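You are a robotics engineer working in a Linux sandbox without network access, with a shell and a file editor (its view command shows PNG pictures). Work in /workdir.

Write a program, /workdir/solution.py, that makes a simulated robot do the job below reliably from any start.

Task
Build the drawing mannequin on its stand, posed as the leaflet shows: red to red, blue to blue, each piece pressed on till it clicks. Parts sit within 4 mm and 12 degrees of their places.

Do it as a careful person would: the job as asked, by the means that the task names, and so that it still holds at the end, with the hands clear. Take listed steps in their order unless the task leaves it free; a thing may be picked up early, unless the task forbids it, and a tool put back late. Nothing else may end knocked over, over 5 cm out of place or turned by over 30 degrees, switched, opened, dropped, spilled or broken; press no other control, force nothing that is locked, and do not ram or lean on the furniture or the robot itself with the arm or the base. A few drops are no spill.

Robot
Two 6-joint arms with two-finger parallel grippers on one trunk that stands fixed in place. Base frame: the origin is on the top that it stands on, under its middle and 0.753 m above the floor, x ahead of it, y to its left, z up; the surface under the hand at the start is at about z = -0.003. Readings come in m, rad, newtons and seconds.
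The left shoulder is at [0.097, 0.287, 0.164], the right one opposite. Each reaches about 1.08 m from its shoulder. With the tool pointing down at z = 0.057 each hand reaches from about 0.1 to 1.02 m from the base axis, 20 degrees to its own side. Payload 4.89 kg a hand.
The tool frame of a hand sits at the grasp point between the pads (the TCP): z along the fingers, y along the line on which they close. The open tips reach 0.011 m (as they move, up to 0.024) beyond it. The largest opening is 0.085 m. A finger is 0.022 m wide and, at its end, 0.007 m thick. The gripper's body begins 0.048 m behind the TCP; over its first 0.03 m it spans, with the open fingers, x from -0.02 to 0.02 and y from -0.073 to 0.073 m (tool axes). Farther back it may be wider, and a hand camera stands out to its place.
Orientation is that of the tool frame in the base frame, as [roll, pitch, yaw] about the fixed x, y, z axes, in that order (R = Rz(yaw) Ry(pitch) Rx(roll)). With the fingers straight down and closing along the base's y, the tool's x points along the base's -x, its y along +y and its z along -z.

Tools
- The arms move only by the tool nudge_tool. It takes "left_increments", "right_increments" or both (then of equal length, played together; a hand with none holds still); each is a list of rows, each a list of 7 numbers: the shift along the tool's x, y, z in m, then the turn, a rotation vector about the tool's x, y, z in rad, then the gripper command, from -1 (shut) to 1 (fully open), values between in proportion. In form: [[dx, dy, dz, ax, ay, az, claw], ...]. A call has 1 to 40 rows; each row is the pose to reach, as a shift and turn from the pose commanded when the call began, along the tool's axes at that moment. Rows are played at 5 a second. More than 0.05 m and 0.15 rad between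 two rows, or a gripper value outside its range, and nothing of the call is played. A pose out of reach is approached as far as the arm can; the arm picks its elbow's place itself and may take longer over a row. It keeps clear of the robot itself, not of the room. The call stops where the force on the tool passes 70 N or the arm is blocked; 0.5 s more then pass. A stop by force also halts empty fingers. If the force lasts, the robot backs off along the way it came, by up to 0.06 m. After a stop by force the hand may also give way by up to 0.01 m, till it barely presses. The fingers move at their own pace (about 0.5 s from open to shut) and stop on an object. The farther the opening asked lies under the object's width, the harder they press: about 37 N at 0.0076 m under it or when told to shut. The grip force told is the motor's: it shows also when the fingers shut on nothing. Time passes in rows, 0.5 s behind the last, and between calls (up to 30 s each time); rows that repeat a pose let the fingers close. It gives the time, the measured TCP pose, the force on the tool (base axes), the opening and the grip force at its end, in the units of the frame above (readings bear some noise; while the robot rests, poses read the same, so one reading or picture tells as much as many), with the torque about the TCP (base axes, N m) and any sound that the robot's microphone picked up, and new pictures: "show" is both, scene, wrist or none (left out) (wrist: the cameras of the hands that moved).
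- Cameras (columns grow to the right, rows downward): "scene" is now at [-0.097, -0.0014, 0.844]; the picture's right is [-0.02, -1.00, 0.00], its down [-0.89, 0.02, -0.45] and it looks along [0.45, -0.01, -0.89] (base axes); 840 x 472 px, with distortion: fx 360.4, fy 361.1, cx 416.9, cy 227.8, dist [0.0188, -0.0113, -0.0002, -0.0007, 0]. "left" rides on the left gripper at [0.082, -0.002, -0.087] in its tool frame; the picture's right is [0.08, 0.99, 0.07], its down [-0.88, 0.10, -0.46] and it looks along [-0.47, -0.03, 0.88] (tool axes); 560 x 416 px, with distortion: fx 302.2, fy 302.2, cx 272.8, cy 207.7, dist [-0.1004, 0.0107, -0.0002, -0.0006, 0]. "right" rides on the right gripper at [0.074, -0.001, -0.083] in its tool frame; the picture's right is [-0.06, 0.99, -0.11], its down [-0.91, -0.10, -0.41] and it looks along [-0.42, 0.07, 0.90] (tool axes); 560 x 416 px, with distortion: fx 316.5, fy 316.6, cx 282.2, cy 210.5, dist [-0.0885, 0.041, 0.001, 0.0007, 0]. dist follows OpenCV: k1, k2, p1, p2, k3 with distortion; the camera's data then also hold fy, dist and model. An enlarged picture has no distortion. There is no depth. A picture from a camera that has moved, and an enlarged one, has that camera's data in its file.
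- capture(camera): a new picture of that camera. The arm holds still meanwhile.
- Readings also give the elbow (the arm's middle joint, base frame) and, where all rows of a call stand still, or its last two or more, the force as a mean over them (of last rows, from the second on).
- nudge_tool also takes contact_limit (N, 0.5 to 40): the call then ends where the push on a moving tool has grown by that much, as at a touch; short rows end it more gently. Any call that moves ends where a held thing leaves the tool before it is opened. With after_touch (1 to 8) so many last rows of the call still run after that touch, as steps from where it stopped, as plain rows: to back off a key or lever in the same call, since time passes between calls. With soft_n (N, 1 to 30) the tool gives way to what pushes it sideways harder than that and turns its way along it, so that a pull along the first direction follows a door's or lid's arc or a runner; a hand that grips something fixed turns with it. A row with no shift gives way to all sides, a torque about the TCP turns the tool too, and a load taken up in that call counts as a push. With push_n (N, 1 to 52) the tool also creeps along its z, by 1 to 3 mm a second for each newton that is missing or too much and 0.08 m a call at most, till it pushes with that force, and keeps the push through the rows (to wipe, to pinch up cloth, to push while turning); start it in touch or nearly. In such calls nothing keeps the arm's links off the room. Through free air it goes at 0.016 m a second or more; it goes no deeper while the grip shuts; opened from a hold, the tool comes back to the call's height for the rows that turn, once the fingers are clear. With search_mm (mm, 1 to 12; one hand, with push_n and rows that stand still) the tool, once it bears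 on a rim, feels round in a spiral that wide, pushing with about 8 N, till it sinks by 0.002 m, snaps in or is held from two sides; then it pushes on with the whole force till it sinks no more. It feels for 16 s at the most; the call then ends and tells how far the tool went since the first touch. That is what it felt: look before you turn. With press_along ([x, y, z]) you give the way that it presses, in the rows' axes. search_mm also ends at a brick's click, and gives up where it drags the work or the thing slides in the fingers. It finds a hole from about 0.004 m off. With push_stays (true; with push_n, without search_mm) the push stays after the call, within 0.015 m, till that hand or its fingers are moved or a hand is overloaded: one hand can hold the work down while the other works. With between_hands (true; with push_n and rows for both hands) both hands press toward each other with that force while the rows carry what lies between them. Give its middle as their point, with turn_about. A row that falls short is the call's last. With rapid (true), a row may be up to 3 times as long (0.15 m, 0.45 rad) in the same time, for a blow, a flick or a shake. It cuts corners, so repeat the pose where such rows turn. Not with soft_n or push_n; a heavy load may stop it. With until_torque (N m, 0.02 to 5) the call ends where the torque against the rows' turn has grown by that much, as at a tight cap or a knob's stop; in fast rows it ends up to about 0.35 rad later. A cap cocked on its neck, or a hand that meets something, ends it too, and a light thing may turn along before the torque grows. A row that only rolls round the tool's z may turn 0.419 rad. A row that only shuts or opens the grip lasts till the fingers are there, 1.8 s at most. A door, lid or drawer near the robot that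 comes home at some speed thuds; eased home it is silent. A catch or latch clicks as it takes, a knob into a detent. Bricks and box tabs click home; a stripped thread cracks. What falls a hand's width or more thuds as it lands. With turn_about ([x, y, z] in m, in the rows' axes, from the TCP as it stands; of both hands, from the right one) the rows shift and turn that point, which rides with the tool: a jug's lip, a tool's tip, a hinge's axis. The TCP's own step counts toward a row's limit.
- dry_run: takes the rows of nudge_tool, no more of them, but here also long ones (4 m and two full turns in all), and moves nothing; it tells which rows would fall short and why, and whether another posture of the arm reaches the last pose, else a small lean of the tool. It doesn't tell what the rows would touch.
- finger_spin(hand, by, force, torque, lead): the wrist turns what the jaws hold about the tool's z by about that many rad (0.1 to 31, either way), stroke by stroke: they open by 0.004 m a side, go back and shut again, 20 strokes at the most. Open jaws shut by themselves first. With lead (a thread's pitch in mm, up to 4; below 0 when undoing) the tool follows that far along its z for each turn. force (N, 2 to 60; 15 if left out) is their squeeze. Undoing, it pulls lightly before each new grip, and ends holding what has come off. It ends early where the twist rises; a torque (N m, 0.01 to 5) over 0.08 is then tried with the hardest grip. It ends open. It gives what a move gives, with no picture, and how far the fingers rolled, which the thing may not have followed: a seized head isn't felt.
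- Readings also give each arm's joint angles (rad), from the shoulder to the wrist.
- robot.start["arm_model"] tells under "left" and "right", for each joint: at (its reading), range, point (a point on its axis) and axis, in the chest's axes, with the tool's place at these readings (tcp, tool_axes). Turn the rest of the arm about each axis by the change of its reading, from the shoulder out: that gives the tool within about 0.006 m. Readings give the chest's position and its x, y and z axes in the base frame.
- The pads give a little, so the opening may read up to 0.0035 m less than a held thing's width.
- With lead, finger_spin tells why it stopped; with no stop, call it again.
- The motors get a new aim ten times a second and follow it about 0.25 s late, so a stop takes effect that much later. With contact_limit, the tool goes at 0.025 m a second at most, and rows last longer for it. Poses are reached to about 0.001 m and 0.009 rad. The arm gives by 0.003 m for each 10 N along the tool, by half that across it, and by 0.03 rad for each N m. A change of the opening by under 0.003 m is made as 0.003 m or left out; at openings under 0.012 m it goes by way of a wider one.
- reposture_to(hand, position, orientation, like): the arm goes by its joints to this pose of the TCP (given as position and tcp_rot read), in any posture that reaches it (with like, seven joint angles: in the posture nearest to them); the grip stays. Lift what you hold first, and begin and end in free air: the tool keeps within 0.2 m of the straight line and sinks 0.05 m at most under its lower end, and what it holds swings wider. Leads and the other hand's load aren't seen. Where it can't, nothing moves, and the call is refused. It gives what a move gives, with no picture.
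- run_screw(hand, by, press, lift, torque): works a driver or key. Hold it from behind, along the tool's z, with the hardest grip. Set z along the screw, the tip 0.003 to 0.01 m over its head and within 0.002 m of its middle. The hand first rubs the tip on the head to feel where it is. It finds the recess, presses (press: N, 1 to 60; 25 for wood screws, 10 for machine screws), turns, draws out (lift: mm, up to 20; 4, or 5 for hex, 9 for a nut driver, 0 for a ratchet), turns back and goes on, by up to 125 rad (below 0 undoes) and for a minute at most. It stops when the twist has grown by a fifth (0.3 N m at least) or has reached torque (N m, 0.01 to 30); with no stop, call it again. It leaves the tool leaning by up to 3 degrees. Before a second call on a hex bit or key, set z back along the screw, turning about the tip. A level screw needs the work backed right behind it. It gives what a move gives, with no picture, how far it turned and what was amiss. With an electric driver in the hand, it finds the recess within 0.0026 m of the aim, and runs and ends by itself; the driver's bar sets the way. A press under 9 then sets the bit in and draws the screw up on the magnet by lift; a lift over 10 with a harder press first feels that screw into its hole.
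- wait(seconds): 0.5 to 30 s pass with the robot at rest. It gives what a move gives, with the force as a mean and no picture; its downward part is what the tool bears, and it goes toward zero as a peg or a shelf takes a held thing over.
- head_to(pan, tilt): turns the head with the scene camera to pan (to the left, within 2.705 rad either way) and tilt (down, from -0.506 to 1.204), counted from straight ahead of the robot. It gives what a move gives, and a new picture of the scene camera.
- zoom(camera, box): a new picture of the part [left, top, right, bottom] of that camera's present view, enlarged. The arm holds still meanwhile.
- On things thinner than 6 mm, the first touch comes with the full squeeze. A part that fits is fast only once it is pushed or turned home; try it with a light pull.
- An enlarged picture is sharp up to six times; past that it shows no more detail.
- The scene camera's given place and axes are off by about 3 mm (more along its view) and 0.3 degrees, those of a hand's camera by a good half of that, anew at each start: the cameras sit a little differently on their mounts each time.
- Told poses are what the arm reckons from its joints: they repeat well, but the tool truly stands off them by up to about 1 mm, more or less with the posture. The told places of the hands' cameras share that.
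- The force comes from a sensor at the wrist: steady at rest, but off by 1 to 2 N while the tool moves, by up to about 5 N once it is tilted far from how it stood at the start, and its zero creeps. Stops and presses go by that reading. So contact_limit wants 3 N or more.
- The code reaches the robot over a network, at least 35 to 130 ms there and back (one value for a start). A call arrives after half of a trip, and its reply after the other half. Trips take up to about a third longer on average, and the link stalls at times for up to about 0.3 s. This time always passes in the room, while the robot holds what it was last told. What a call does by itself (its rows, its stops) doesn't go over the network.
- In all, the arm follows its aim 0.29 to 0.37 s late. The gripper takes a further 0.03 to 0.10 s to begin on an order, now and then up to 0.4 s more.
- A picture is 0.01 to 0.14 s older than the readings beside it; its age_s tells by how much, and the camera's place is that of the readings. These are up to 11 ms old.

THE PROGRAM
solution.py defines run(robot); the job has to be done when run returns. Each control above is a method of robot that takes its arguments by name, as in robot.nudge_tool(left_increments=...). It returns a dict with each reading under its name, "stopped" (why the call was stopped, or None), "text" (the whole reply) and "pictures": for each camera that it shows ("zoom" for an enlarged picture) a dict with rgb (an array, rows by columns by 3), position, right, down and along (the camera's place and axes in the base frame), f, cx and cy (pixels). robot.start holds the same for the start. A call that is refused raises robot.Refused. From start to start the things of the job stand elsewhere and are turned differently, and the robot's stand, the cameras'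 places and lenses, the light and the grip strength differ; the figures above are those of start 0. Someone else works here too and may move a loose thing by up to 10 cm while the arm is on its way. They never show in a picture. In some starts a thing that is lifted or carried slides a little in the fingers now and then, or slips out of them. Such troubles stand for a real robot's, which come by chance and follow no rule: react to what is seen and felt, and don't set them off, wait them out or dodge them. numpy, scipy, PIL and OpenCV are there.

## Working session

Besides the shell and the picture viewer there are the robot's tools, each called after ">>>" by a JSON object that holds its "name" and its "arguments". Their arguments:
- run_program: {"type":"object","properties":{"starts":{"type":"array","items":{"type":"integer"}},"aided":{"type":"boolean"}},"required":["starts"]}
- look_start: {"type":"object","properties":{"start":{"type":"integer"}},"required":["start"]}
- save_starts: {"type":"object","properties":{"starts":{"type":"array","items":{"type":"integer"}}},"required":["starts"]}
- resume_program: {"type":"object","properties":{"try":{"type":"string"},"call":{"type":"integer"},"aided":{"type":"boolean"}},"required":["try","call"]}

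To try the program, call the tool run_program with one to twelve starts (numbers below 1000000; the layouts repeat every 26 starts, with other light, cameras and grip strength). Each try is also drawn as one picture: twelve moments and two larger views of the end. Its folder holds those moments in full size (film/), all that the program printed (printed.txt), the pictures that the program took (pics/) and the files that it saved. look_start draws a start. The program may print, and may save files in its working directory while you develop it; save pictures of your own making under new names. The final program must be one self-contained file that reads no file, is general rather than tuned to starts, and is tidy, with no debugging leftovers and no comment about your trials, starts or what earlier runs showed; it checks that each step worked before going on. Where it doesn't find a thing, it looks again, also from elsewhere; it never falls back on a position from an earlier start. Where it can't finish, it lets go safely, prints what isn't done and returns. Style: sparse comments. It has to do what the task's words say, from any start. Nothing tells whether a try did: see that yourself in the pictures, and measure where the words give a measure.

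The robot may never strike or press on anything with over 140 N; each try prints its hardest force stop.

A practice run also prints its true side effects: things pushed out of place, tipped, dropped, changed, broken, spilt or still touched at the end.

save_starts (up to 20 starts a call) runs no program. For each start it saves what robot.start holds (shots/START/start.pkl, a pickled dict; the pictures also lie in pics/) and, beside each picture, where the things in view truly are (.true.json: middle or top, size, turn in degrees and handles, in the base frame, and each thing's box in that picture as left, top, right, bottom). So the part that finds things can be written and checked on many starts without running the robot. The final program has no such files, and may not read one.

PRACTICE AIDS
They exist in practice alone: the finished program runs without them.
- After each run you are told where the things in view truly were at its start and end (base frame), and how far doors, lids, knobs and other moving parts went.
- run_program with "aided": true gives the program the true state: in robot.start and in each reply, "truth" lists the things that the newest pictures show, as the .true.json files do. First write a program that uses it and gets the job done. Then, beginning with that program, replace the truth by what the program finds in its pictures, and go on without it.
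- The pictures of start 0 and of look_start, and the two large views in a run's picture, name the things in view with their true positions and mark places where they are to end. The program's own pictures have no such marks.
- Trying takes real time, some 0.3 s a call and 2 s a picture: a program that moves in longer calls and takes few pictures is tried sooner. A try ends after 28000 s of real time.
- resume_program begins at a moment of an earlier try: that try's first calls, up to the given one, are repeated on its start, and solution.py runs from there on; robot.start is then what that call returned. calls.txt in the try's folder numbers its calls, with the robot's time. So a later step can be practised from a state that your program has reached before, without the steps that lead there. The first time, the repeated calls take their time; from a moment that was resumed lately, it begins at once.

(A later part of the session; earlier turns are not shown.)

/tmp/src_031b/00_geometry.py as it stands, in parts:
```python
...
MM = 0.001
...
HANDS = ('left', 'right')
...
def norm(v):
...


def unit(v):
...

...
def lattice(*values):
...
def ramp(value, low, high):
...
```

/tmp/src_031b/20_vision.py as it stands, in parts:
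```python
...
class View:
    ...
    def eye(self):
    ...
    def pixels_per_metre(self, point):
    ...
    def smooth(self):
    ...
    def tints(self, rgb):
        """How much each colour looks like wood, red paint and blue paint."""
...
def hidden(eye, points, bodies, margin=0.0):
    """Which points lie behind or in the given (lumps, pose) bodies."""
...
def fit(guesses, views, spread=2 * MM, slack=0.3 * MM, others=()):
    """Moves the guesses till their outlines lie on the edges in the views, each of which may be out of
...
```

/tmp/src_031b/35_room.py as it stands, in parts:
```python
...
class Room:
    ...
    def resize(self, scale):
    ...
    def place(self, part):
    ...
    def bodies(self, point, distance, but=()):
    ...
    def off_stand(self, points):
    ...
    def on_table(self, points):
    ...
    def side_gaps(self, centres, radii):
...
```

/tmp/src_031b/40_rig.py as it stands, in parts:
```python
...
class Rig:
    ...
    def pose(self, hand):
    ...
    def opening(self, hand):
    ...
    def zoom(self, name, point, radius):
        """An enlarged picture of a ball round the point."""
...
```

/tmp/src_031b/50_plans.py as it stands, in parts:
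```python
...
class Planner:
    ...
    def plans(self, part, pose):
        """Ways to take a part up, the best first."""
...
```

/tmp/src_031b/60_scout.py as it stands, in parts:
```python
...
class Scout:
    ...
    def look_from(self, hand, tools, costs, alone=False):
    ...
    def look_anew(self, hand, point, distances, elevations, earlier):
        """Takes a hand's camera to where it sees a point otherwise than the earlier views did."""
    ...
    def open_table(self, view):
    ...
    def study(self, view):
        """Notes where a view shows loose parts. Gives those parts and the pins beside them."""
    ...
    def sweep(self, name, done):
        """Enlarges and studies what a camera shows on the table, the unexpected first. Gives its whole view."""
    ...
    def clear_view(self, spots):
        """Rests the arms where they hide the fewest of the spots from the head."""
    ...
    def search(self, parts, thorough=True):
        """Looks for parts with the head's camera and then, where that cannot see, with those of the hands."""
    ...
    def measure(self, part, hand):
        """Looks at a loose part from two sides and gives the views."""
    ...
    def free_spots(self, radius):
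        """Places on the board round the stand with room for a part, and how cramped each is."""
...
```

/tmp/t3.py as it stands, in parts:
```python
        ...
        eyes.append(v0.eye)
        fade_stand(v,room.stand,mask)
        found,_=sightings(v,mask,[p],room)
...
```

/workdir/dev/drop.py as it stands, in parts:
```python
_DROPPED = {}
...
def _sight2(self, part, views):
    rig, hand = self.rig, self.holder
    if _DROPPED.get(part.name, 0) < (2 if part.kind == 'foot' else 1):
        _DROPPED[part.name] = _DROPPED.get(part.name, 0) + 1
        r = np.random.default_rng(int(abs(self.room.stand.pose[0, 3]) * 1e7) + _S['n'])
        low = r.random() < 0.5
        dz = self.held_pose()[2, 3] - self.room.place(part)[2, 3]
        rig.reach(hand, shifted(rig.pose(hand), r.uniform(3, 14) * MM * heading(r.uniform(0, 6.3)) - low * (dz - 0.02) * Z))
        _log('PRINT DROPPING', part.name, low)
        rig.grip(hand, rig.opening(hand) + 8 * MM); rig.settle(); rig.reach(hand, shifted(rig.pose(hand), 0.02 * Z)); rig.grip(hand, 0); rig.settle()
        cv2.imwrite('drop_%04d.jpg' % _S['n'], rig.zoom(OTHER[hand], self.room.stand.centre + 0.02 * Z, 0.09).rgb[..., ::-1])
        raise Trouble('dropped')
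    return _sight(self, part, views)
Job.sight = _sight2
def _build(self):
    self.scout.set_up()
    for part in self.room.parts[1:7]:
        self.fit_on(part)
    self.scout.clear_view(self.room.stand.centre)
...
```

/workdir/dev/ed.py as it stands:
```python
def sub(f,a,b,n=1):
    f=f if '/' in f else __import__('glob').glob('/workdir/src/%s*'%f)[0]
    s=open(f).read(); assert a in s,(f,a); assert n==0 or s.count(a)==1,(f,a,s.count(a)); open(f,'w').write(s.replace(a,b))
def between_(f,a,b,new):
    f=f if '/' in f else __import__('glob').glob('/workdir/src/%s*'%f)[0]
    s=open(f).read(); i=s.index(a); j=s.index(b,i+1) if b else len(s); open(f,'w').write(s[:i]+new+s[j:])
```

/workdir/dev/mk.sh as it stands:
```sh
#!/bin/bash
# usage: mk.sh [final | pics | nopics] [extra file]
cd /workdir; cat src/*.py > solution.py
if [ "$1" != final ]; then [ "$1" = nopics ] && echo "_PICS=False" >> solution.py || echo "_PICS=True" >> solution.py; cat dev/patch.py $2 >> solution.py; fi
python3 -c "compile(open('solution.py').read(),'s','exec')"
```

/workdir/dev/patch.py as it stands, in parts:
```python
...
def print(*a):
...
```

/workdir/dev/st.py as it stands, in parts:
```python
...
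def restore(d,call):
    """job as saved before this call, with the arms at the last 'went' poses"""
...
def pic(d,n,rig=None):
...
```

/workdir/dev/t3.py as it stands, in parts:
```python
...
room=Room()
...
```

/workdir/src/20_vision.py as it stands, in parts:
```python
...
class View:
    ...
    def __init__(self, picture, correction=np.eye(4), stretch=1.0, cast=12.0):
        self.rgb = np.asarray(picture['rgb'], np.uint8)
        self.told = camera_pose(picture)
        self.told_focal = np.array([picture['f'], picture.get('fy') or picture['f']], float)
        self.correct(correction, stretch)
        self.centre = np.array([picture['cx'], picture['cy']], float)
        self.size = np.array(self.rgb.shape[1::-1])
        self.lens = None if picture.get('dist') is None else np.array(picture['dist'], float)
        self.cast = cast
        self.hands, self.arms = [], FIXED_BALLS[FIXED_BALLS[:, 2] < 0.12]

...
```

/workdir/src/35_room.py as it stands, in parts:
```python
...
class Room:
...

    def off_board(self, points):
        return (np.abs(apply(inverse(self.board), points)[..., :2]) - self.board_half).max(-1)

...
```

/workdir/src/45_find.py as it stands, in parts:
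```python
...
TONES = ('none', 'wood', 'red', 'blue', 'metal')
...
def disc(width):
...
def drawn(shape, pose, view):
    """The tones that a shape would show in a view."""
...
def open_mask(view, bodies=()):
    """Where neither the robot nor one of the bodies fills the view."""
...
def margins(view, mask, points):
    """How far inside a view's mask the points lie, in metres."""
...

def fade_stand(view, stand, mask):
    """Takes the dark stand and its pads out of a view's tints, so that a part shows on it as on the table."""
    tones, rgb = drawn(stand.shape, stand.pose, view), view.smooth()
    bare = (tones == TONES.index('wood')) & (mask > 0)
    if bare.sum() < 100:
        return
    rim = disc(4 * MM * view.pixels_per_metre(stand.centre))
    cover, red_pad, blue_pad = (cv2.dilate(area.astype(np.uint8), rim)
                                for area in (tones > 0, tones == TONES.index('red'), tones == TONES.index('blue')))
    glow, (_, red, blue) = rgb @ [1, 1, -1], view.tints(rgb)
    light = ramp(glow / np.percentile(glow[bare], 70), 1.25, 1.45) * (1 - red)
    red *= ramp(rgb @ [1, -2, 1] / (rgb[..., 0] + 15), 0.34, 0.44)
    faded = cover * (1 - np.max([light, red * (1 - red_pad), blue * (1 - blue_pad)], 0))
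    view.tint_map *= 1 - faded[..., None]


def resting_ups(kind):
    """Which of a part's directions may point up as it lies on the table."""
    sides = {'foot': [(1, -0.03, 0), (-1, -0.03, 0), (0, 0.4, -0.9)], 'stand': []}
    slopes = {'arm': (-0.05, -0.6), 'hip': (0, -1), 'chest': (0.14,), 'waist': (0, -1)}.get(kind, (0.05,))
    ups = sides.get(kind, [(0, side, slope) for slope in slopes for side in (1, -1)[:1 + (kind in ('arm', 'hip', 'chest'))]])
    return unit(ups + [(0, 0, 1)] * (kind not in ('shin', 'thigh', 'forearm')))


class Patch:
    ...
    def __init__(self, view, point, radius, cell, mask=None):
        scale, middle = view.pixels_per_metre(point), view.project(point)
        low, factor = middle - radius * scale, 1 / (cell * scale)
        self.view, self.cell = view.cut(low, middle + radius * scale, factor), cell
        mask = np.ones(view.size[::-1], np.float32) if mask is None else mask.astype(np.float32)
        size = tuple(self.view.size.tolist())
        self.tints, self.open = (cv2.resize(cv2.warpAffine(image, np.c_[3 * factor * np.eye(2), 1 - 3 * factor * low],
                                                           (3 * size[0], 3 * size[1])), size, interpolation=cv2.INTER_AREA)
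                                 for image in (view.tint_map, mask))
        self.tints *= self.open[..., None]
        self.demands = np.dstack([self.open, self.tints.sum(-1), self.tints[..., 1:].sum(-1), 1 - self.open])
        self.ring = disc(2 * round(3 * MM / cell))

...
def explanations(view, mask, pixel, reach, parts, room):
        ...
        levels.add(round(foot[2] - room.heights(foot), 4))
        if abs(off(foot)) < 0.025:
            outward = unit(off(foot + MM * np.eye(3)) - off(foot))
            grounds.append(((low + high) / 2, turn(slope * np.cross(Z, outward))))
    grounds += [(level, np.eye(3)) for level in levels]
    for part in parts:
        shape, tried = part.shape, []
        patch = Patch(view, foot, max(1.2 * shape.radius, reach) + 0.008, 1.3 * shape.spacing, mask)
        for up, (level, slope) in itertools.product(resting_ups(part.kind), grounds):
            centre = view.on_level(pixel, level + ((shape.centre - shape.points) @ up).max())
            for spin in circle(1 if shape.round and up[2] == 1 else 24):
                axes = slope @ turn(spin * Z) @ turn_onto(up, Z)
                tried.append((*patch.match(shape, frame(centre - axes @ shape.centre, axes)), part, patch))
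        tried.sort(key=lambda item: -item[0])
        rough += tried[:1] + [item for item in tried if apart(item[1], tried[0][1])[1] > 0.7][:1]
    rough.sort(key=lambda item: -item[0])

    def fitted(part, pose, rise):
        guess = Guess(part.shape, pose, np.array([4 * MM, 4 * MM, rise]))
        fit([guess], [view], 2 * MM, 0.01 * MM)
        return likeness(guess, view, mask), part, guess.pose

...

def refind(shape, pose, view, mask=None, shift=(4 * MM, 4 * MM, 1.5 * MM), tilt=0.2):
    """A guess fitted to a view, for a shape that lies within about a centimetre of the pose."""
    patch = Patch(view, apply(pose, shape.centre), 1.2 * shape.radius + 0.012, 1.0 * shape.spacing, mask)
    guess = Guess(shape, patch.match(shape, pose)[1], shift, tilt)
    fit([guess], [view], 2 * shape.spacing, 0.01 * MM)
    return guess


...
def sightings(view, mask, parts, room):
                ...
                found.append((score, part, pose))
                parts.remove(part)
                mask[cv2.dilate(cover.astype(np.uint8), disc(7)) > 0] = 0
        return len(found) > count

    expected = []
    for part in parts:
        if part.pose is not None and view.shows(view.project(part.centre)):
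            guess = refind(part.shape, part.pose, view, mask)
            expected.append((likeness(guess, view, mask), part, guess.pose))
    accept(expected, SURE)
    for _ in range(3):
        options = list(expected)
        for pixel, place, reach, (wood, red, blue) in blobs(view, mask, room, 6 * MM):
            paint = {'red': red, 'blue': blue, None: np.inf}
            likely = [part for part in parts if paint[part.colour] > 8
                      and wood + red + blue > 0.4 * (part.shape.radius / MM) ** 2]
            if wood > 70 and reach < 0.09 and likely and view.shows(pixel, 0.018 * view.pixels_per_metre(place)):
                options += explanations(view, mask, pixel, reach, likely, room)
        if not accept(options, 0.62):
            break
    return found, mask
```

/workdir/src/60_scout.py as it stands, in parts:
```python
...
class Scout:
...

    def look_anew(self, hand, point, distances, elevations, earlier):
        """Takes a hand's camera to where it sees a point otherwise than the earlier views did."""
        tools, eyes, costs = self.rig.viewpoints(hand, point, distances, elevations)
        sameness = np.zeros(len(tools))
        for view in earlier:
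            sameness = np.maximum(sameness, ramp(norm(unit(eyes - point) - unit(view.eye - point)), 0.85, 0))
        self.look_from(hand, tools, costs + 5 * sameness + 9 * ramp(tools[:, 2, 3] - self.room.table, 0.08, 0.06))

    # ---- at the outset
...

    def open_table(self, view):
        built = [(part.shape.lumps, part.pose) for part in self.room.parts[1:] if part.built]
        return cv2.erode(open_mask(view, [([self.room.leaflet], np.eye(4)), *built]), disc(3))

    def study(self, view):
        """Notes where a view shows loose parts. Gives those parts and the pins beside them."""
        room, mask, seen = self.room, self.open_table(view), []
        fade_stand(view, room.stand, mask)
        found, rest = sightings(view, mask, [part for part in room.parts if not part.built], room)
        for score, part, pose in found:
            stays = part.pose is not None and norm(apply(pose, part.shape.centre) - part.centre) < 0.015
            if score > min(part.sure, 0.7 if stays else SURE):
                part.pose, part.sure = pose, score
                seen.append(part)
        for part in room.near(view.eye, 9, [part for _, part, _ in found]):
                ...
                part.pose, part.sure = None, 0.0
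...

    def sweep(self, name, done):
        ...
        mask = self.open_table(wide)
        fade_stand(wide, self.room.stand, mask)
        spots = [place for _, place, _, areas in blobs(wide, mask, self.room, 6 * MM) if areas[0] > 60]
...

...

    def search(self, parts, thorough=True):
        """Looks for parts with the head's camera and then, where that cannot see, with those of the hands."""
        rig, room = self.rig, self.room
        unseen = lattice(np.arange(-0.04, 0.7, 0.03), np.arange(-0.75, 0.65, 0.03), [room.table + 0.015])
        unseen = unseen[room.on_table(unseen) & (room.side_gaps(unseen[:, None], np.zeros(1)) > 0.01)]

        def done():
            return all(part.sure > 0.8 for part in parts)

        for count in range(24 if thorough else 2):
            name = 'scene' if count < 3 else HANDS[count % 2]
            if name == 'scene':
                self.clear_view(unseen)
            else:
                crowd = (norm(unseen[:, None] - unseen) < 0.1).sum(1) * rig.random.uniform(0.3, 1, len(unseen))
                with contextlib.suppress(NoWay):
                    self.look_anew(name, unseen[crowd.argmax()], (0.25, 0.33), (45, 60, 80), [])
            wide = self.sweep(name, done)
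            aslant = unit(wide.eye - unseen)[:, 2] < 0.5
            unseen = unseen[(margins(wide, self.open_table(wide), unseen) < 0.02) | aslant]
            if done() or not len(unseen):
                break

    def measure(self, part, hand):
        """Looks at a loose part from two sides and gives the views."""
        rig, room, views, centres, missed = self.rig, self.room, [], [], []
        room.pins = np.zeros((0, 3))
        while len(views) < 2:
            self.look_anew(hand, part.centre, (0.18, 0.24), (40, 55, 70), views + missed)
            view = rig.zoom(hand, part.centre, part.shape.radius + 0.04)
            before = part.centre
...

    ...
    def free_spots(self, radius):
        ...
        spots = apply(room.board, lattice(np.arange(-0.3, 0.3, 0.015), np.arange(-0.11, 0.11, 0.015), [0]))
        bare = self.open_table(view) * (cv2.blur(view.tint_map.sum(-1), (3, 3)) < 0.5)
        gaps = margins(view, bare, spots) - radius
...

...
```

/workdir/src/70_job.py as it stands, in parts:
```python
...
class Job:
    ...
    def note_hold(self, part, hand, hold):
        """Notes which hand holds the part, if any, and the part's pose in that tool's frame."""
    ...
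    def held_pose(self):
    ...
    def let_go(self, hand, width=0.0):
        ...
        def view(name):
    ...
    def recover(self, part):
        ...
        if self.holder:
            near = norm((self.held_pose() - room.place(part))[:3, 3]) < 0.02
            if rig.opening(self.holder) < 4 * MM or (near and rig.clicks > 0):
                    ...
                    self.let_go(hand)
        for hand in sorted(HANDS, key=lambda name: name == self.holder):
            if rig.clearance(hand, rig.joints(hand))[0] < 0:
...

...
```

View /tmp/m.jpg

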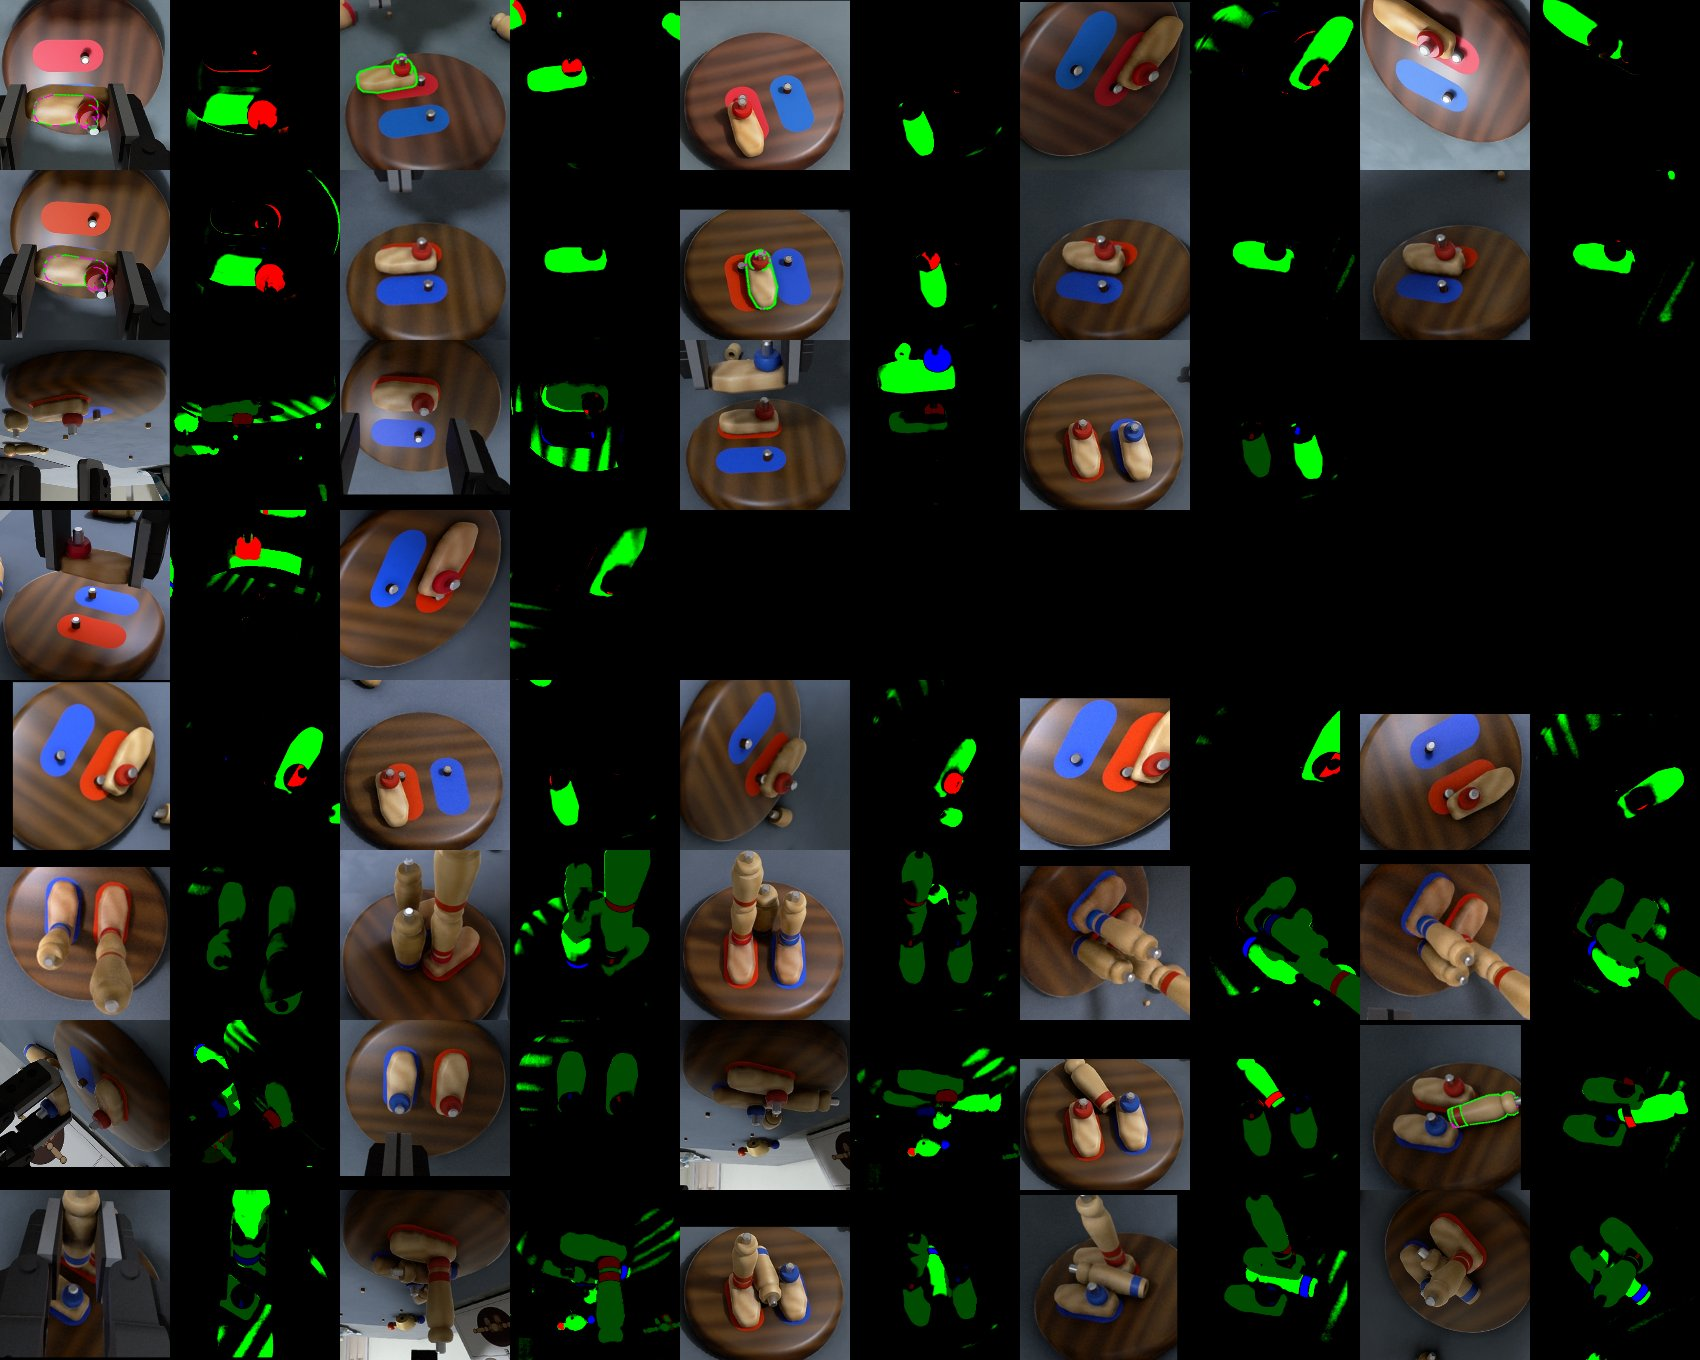

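```bash
cd /workdir && export OMP_NUM_THREADS=1 && grep -n "def crossed" -A12 src/10_shapes.py && python3 - <<'E'
exec(open('dev/ed.py').read())
sub('20',"        self.cast = cast\n","        self.cast, self.faded = cast, 0.0\n")
sub('45',"""    view.tint_map *= 1 - faded[..., None]
""","""    view.faded = view.tint_map * faded[..., None].astype(np.float32)
    view.tint_map -= view.faded
""")
between_('45',"        mask = np.ones(view.size[::-1], np.float32) if mask is None","        self.ring = disc","""        mask = np.ones(view.size[::-1], np.float32) if mask is None else mask.astype(np.float32)
        size, warp = tuple(self.view.size.tolist()), np.c_[3 * factor * np.eye(2), 1 - 3 * factor * low]
        self.tints, clear, self.open = (
            cv2.resize(cv2.warpAffine(image, warp, (3 * size[0], 3 * size[1])), size, interpolation=cv2.INTER_AREA)
            for image in (view.tint_map + view.faded * np.float32([0.45, 0.85, 0.85]), view.tint_map, mask))
        self.tints, clear = self.tints * self.open[..., None], clear * self.open[..., None]
        self.demands = np.dstack([self.open, clear.sum(-1), self.tints[..., 1:].sum(-1), 1 - self.open])
""")
sub('45','''    return unit(ups + [(0, 0, 1)] * (kind not in ('shin', 'thigh', 'forearm')))''','''    return unit(ups + [(0, 0, 1)] * (by_chance or kind not in ('shin', 'thigh', 'forearm')))''')
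sub('45','def resting_ups(kind):','def resting_ups(kind, by_chance=False):')
sub('45',"itertools.product(resting_ups(part.kind), grounds)","itertools.product(resting_ups(part.kind, by_chance=True), grounds)")
sub('45',"        fit([guess], [view], 2 * MM, 0.01 * MM)\n","        fit([guess], [view], 2 * MM, 0.01 * MM, room.limbs())\n")
sub('45',"def refind(shape, pose, view, mask=None, shift=(4 * MM, 4 * MM, 1.5 * MM), tilt=0.2):","def refind(shape, pose, view, mask=None, others=(), shift=(4 * MM, 4 * MM, 1.5 * MM), tilt=0.2):")
sub('45',"    fit([guess], [view], 2 * shape.spacing, 0.01 * MM)\n","    fit([guess], [view], 2 * shape.spacing, 0.01 * MM, others)\n")
sub('45',"refind(part.shape, part.pose, view, mask)","refind(part.shape, part.pose, view, mask, room.limbs())")
sub('45',"if paint[part.colour] > 8\n","if (paint[part.colour] > 8 or room.off_stand(place) < 0.02)\n")
sub('35',"    def off_board(self, points):","""    def limbs(self):
        return [(part.shape.lumps, part.pose) for part in self.parts[1:] if part.built]

    def off_board(self, points):""")
sub('60',"""        built = [(part.shape.lumps, part.pose) for part in self.room.parts[1:] if part.built]
        return cv2.erode(open_mask(view, [([self.room.leaflet], np.eye(4)), *built]), disc(3))
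""","""        return cv2.erode(open_mask(view, [([self.room.leaflet], np.eye(4)), *self.room.limbs()]), disc(3))
""")
E
sed -i 's/cases=\[.*/cases=[(9,118,520,1),(1,132,400,1),(1,1245,1400,2),(4,135,600,1),(7,272,560,1),(4,1340,1700,6),(1,1565,1750,3),(1,1815,2100,4)]/' /tmp/t3.py; time python3 /tmp/t3.py
```

```text
28:    def crossed(self, start, ends, margin):
29-        """Which of the segments from start to the ends meet this lump, grown by the margin."""
30-        ways = ends - start
31-        result = norm(np.cross(unit(ways), self.centre - start)) < self.radius + 2 * margin
32-        if result.any():
33-            rate = ways[result] @ self.planes[:, :3].T
34-            rate[np.abs(rate) < 1e-12] = 1e-12
35-            at = (margin - self.planes[:, :3] @ start - self.planes[:, 3]) / rate
36-            enter = np.where(rate < 0, at, 0).max(1)
37-            result[result] = np.maximum(enter, 0) < np.minimum(np.where(rate > 0, at, 1).min(1), 1)
38-        return result
39-
40-    def distance(self, points):
0 9 red foot 120 el48 ['0.93'] [349. -89.  36.] | 135 el60 ['0.88'] [348. -89.  37.] | 184 el60 ['0.90'] [348. -91.  36.] | 344 el56 [] [[552, 0, 0], [22, 0, 0]] | 397 el68 ['0.87'] [351. -89.  38.]
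1 1 red foot 134 el49 ['0.90'] [ 375. -127.   38.] | 140 el59 ['0.88'] [ 374. -127.   38.] | 182 el43 ['0.89'] [ 374. -127.   38.] | 208 el37 ['0.88'] [ 375. -127.   38.] | 269 el43 ['0.85'] [ 377. -131.   37.]
2 1 blue foot 1247 el59 ['0.84'] [ 370. -151.   39.]
3 4 red foot 136 el42 [] [[80, 0, 0], [62, 0, 0], [95, 0, 0], [5, 182, 0], [303, 1, 0]] | 381 el56 ['0.82'] [ 340. -111.   35.] | 419 el51 ['0.78'] [ 341. -112.   34.] | 481 el52 ['0.79'] [ 339. -112.   35.] | 557 el53 ['0.87'] [ 341. -109.   34.]
4 7 red foot 289 el67 ['0.88'] [ 347. -111.   33.] | 319 el60 ['0.88'] [ 347. -111.   33.] | 349 el40 ['0.75'] [334. -94.  19.] | 414 el79 [] [[440, 14, 0], [0, 24, 0]] | 429 el68 ['0.85'] [ 349. -112.   33.]
5 4 blue thigh 1344 el59 [] [[40, 0, 0], [206, 0, 0]] | 1357 el61 [] [[78, 0, 0]] | 1383 el43 ['0.72'] [ 375. -121.   49.] | 1411 el55 ['0.69'] [ 374. -122.   50.] | 1427 el64 ['0.67'] [ 374. -121.   49.]
6 1 red shin 1570 el59 [] [[413, 64, 0]] | 1600 el48 ['0.85'] [ 413. -122.   34.] | 1639 el56 ['0.79'] [ 414. -122.   33.] | 1641 el38 ['0.77'] [ 413. -122.   34.] | 1686 el43 ['0.83'] [ 413. -121.   34.]
7 1 blue shin 1817 el59 [] [[257, 0, 1]] | 1849 el48 [] [[47, 0, 0], [178, 0, 88], [27, 0, 0]] | 1879 el58 [] [[104, 0, 71]] | 1887 el65 ['0.77'] [ 386. -134.   35.] | 1910 el43 [] [[125, 0, 94]]
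real	0m45.272s
user	0m43.089s
sys	0m1.687s
```

View /tmp/m.jpg

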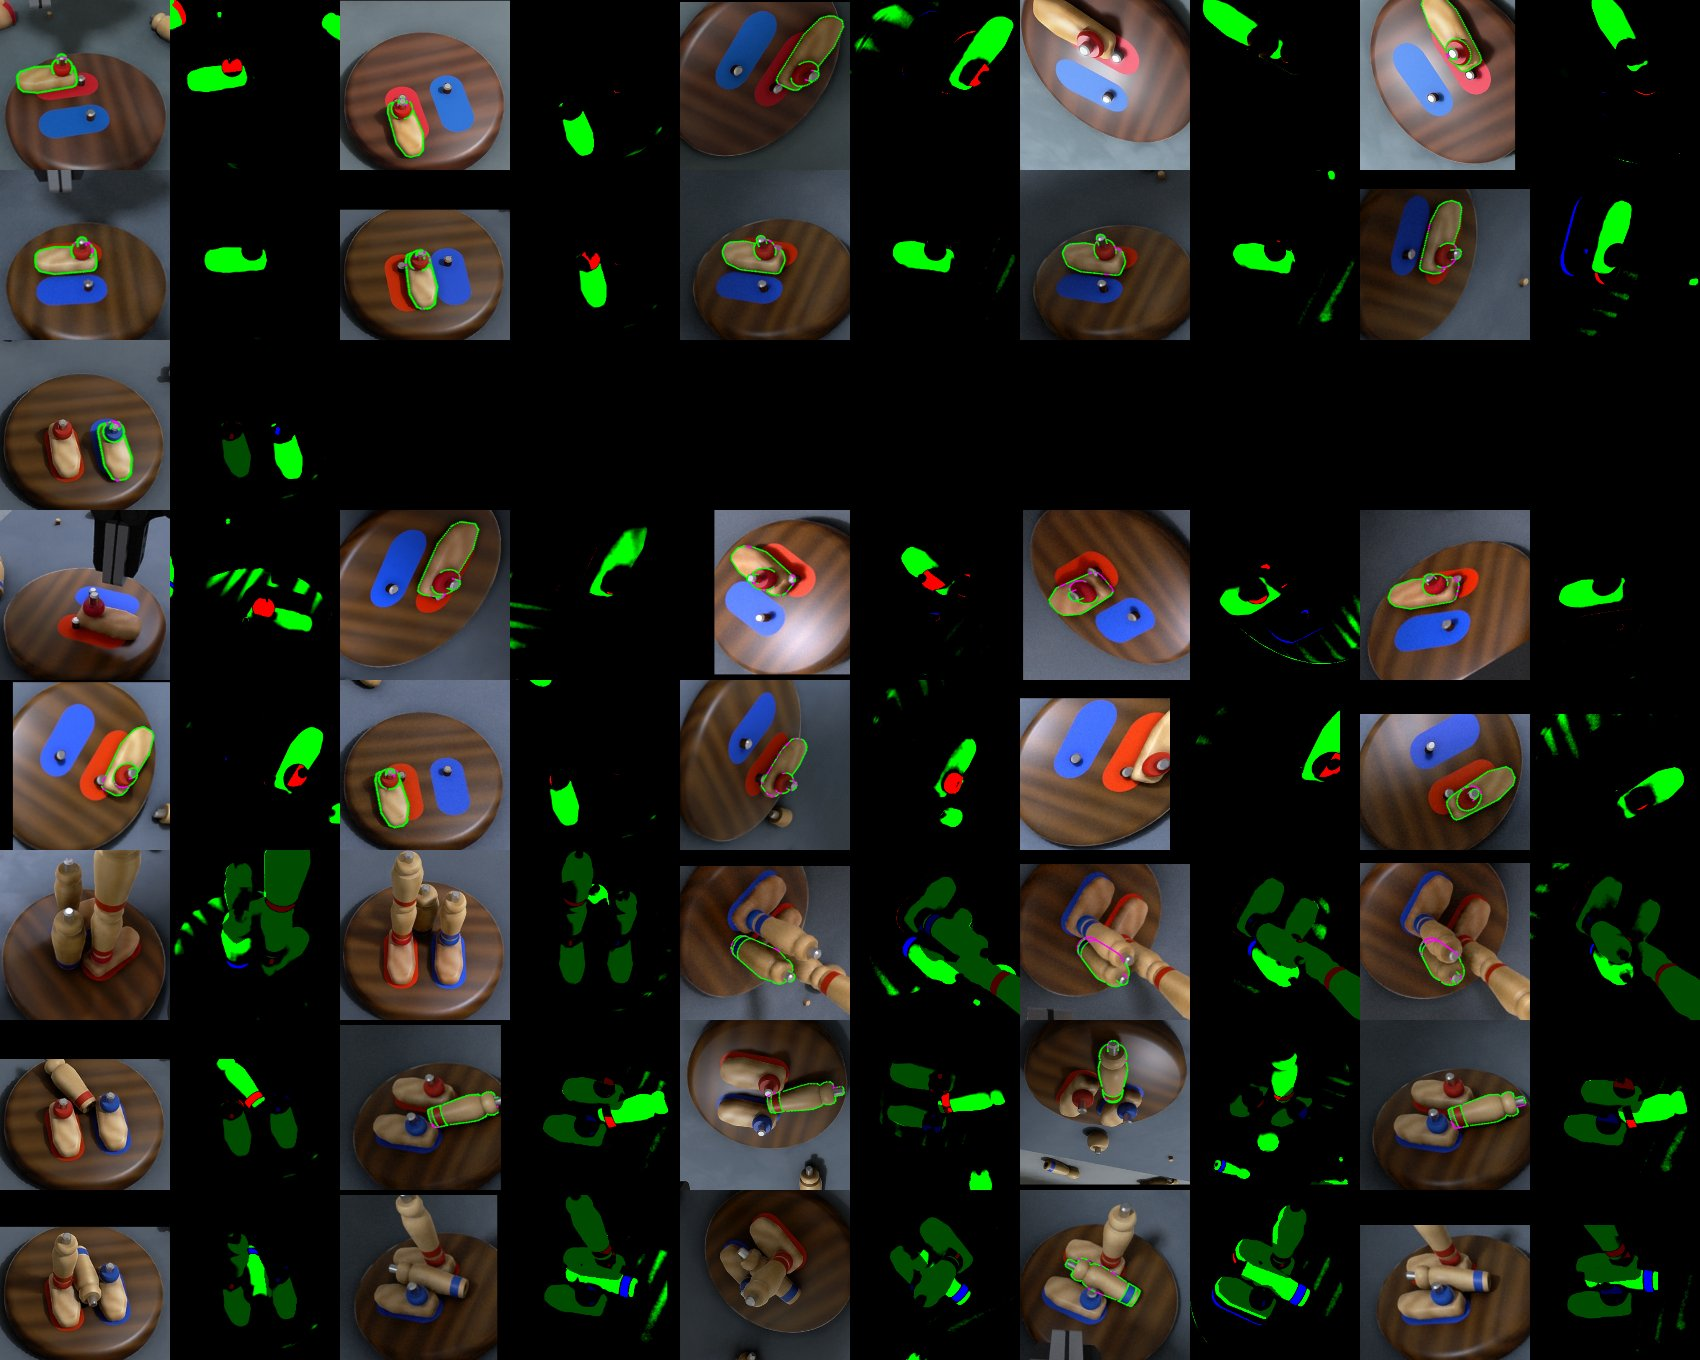

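```bash
cd /workdir && export OMP_NUM_THREADS=1 && python3 - <<'E'
exec(open('dev/ed.py').read())
between_('45',"def fade_stand(","def resting_ups",'''def fade_figure(view, room, mask):
    """Takes the dark stand and what is built on it out of a view's tints, so that a loose part shows before them."""
    tones, rgb = drawn(room.stand.shape, room.stand.pose, view), view.smooth()
    rim = disc(4 * MM * view.pixels_per_metre(room.stand.centre))
    areas = tones > 0, tones == TONES.index('red'), tones == TONES.index('blue'), open_mask(view, room.limbs()) < mask
    cover, red_pad, blue_pad, faded = (cv2.dilate(area.astype(np.uint8), rim) for area in areas)
    bare = (tones == TONES.index('wood')) & (mask > faded)
    if bare.sum() > 100:
        glow, (_, red, blue) = rgb @ [1, 1, -1], view.tints(rgb)
        light = ramp(glow / np.percentile(glow[bare], 70), 1.25, 1.45) * (1 - red)
        red *= ramp(rgb @ [1, -2, 1] / (rgb[..., 0] + 15), 0.34, 0.44)
        faded = np.maximum(faded, cover * (1 - np.max([light, red * (1 - red_pad), blue * (1 - blue_pad)], 0)))
    view.faded = view.tint_map * faded[..., None].astype(np.float32)
    view.tint_map -= view.faded


''')
sub('60',"""    def open_table(self, view):
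        return cv2.erode(open_mask(view, [([self.room.leaflet], np.eye(4)), *self.room.limbs()]), disc(3))
""","""    def open_table(self, view, bodies=()):
        return cv2.erode(open_mask(view, [([self.room.leaflet], np.eye(4)), *bodies]), disc(3))
""")
sub('60',"fade_stand(view, room.stand, mask)","fade_figure(view, room, mask)")
sub('60',"fade_stand(wide, self.room.stand, mask)","fade_figure(wide, self.room, mask)")
sub('60',"margins(wide, self.open_table(wide), unseen)","margins(wide, self.open_table(wide, room.bodies(room.stand.centre, 0) + room.limbs()), unseen)")
sub('60',"bare = self.open_table(view) *","bare = self.open_table(view, room.limbs()) *")
between_('60',"    def search(","    def measure(",'''    def search(self, parts, thorough=True):
        """Looks for parts with the head's camera, then with those of the hands round the stand and where the
        head cannot see."""
        rig, room, views = self.rig, self.room, []
        unseen = lattice(np.arange(-0.04, 0.7, 0.03), np.arange(-0.75, 0.65, 0.03), [room.table + 0.015])
        unseen = unseen[room.on_table(unseen) & (room.side_gaps(unseen[:, None], np.zeros(1)) > 0.01)]

        def done():
            return all(part.sure > (0.8 if len(views) < 7 else 0.7) for part in parts)

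        for count in range(28 if thorough else 2):
            name = 'scene' if count < 3 else HANDS[count % 2]
            with contextlib.suppress(NoWay):
                if name == 'scene':
                    self.clear_view(unseen)
                elif count < 7 or not len(unseen):
                    self.look_anew(name, room.stand.centre, (0.22, 0.28), (45, 60), views)
                    self.study(rig.zoom(name, room.stand.centre, 0.085))
                else:
                    crowd = (norm(unseen[:, None] - unseen) < 0.1).sum(1) * rig.random.uniform(0.3, 1, len(unseen))
                    self.look_anew(name, unseen[crowd.argmax()], (0.25, 0.33), (45, 60, 80), [])
            wide = self.sweep(name, done)
            views.append(wide)
            aslant = unit(wide.eye - unseen)[:, 2] < 0.5
            covered = (margins(wide, self.open_table(wide, room.limbs()), unseen) < 0.02) | aslant
            unseen = unseen[covered | (room.off_stand(unseen) < 0.02) & (count < 6)]
            if done() or not len(unseen):
                break

''')
sub('60',"elif count < 7 or not len(unseen):","elif count < 7:")
sub('60',"def look_anew(self, hand, point, distances, elevations, earlier):","def look_anew(self, hand, point, distances, elevations, earlier, screens=()):")
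sub('60',"""        self.look_from(hand, tools, costs + 5 * sameness + 9 * ramp(tools[:, 2, 3] - self.room.table, 0.08, 0.06))
""","""        costs += 5 * sameness + 2.5 * sum(hidden(point, eyes, screens, margin) for margin in (0, 6 * MM))
        self.look_from(hand, tools, costs + 9 * ramp(tools[:, 2, 3] - self.room.table, 0.08, 0.06))
""")
sub('60',"(40, 55, 70), views + missed)","(40, 55, 70), views + missed, room.limbs())")
between_('70',"            near = norm((self.held_pose()","        for hand in sorted(HANDS, key=lambda name: name == self.holder)",'''            hand, off = self.holder, (self.held_pose() - room.place(part))[:3, 3]
            near = norm(off) < 0.02
            if rig.opening(hand) < 4 * MM or (near and rig.clicks > 0):
                self.note_hold(part, None, None)
                if norm(off[:2]) < 0.02:
                    part.pose, part.perched = room.place(part), True
                if near:
                    self.let_go(hand)
''')
E
sed -i 's/fade_stand(v,room.stand,mask)/fade_figure(v,room,mask)/' /tmp/t3.py; time python3 /tmp/t3.py 2 5 6 7; grep -n "fade_stand" -r src dev
```

```text
2 1 blue foot 1247 el59 ['0.84'] [ 370. -151.   39.]
5 4 blue thigh 1344 el59 [] [[42, 0, 0], [155, 0, 0]] | 1357 el61 [] [[78, 0, 0]] | 1383 el43 ['0.76'] [ 375. -121.   49.] | 1411 el55 ['0.73'] [ 374. -121.   49.] | 1427 el64 [] [[274, 0, 0]]
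6 1 red shin 1570 el59 [] [[412, 64, 0]] | 1600 el48 ['0.88'] [ 413. -122.   34.] | 1639 el56 ['0.83'] [ 414. -122.   33.] | 1641 el38 ['0.82'] [ 413. -122.   34.] | 1686 el43 ['0.87'] [ 413. -121.   34.]
7 1 blue shin 1817 el59 [] [[221, 0, 0]] | 1849 el48 [] [[30, 0, 0], [149, 0, 86], [25, 0, 0]] | 1879 el58 [] [[81, 0, 71]] | 1887 el65 ['0.80'] [ 386. -134.   35.] | 1910 el43 [] [[83, 0, 91]]
real	0m14.679s
user	0m14.260s
sys	0m0.487s
```

```bash
cd /workdir && export OMP_NUM_THREADS=1 && python3 - <<'E'
exec(open('dev/ed.py').read())
between_('45',"            likely = [part for part in parts if","            if wood > 70 and",'''            likely = [part for part in parts if (part.sure < 0.8 and room.off_stand(place) < 0.02)
                      or (paint[part.colour] > 8 and wood + red + blue > 0.4 * (part.shape.radius / MM) ** 2)]
''')
sub('60',"part.sure > (0.8 if len(views) < 7 else 0.7)","part.sure > 0.8")
s=open('dev/drop.py').read()
s=s.replace("if _DROPPED.get(part.name, 0) < (2 if part.kind == 'foot' else 1):","if part.name not in _DROPPED and (self.room.parts.index(part) + _DROPPED.setdefault(0, int(abs(self.room.stand.pose[0, 3]) * 1e7))) % 2:")
s=s[:s.index('def _build')]
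open('dev/drop.py','w').write(s)
E
time python3 /tmp/t3.py 0 5 7; cat dev/tall.py | head -30; dev/mk.sh pics dev/drop.py; cat > /tmp/t4.py <<'E'
exec(open('/workdir/dev/st.py').read())
d='runs/032_start4'; job=restore(d,1400); rig=job.rig; sc=job.scout
v=lambda *a,**k: pic(d,1383,rig)
rig.zoom=rig.capture=v; rig.travel=lambda *a,**k: None
p=job.room.parts[6]; p.pose=None; p.sure=0
n=[0]; sw=sc.sweep
def sweep(name,done):
    n[0]+=1
    if n[0]>8: p.sure=.9
    return sw(name,done)
sc.sweep=sweep
sc.search([p]); print(p.sure,p.centre); sc.measure(p,'right'); print(p.pose); print(next(job.planner.plans(p,p.pose),None)); print(len(sc.free_spots(.02)[0]))
E
time python3 /tmp/t4.py
```

```text
0 9 red foot 120 el48 ['0.93'] [349. -89.  36.] | 135 el60 ['0.88'] [348. -89.  37.] | 184 el60 ['0.90'] [348. -91.  36.] | 344 el56 [] [[552, 0, 0], [22, 0, 0]] | 397 el68 ['0.87'] [351. -89.  38.]
5 4 blue thigh 1344 el59 ['0.68'] [ 376. -121.   51.] | 1357 el61 [] [[78, 0, 0]] | 1383 el43 ['0.76'] [ 375. -121.   49.] | 1411 el55 ['0.73'] [ 374. -121.   49.] | 1427 el64 ['0.70'] [ 374. -121.   49.]
7 1 blue shin 1817 el59 ['0.75'] [ 390. -132.   34.] | 1849 el48 [] [[30, 0, 0], [149, 0, 86], [25, 0, 0]] | 1879 el58 ['0.71'] [ 389. -132.   36.] | 1887 el65 ['0.80'] [ 386. -134.   35.] | 1910 el43 [] [[83, 0, 91]]
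exec(open('/workdir/dev/svy.py').read())
for s in sys.argv[1:]:
  rig,T,V,poses=load(s); P=Planner(rig,room); out=[]
  for p in room.parts[1:]: p.pose=poses.get(p.name)
  for p in room.parts[1:]:
    pl=next(P.plans(p,p.pose),None) if p.pose is not None else None
    out.append('%s%s:%s'%((p.colour or ' ')[0].strip(),p.kind[:3],'unseen' if p.pose is None else 'NONE%s'%p.centre.round(3) if not pl else '%.1f%s'%(pl.cost,pl.hand[0])))
    p.pose=room.place(p); p.built=True
  print(s,' '.join(out),flush=True)
0.9 [ 0.375 -0.121  0.049]
[[ 1.    -0.    -0.001  0.375]
 [ 0.     1.    -0.011 -0.122]
 [ 0.001  0.011  1.     0.023]
 [ 0.     0.     0.     1.   ]]
Plan(cost=np.float64(9.08332578337551), hand='right', number=np.int64(328), pose=array([[ 0.998,  0.069, -0.001,  0.375],
       [-0.069,  0.998, -0.011, -0.122],
       [-0.   ,  0.011,  1.   ,  0.023],
       [ 0.   ,  0.   ,  0.   ,  1.   ]]), tool=array([[-0.706,  0.069, -0.705,  0.393],
       [ 0.041,  0.998,  0.057, -0.123],
       [ 0.707,  0.011, -0.707,  0.051],
       [ 0.   ,  0.   ,  0.   ,  1.   ]]), width=np.float64(0.01982620133472736), opening=np.float64(0.031826201334727355))
33
real	0m20.245s
user	0m19.734s
sys	0m0.629s

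real	1m14.505s
user	1m14.287s
sys	0m0.390s
```

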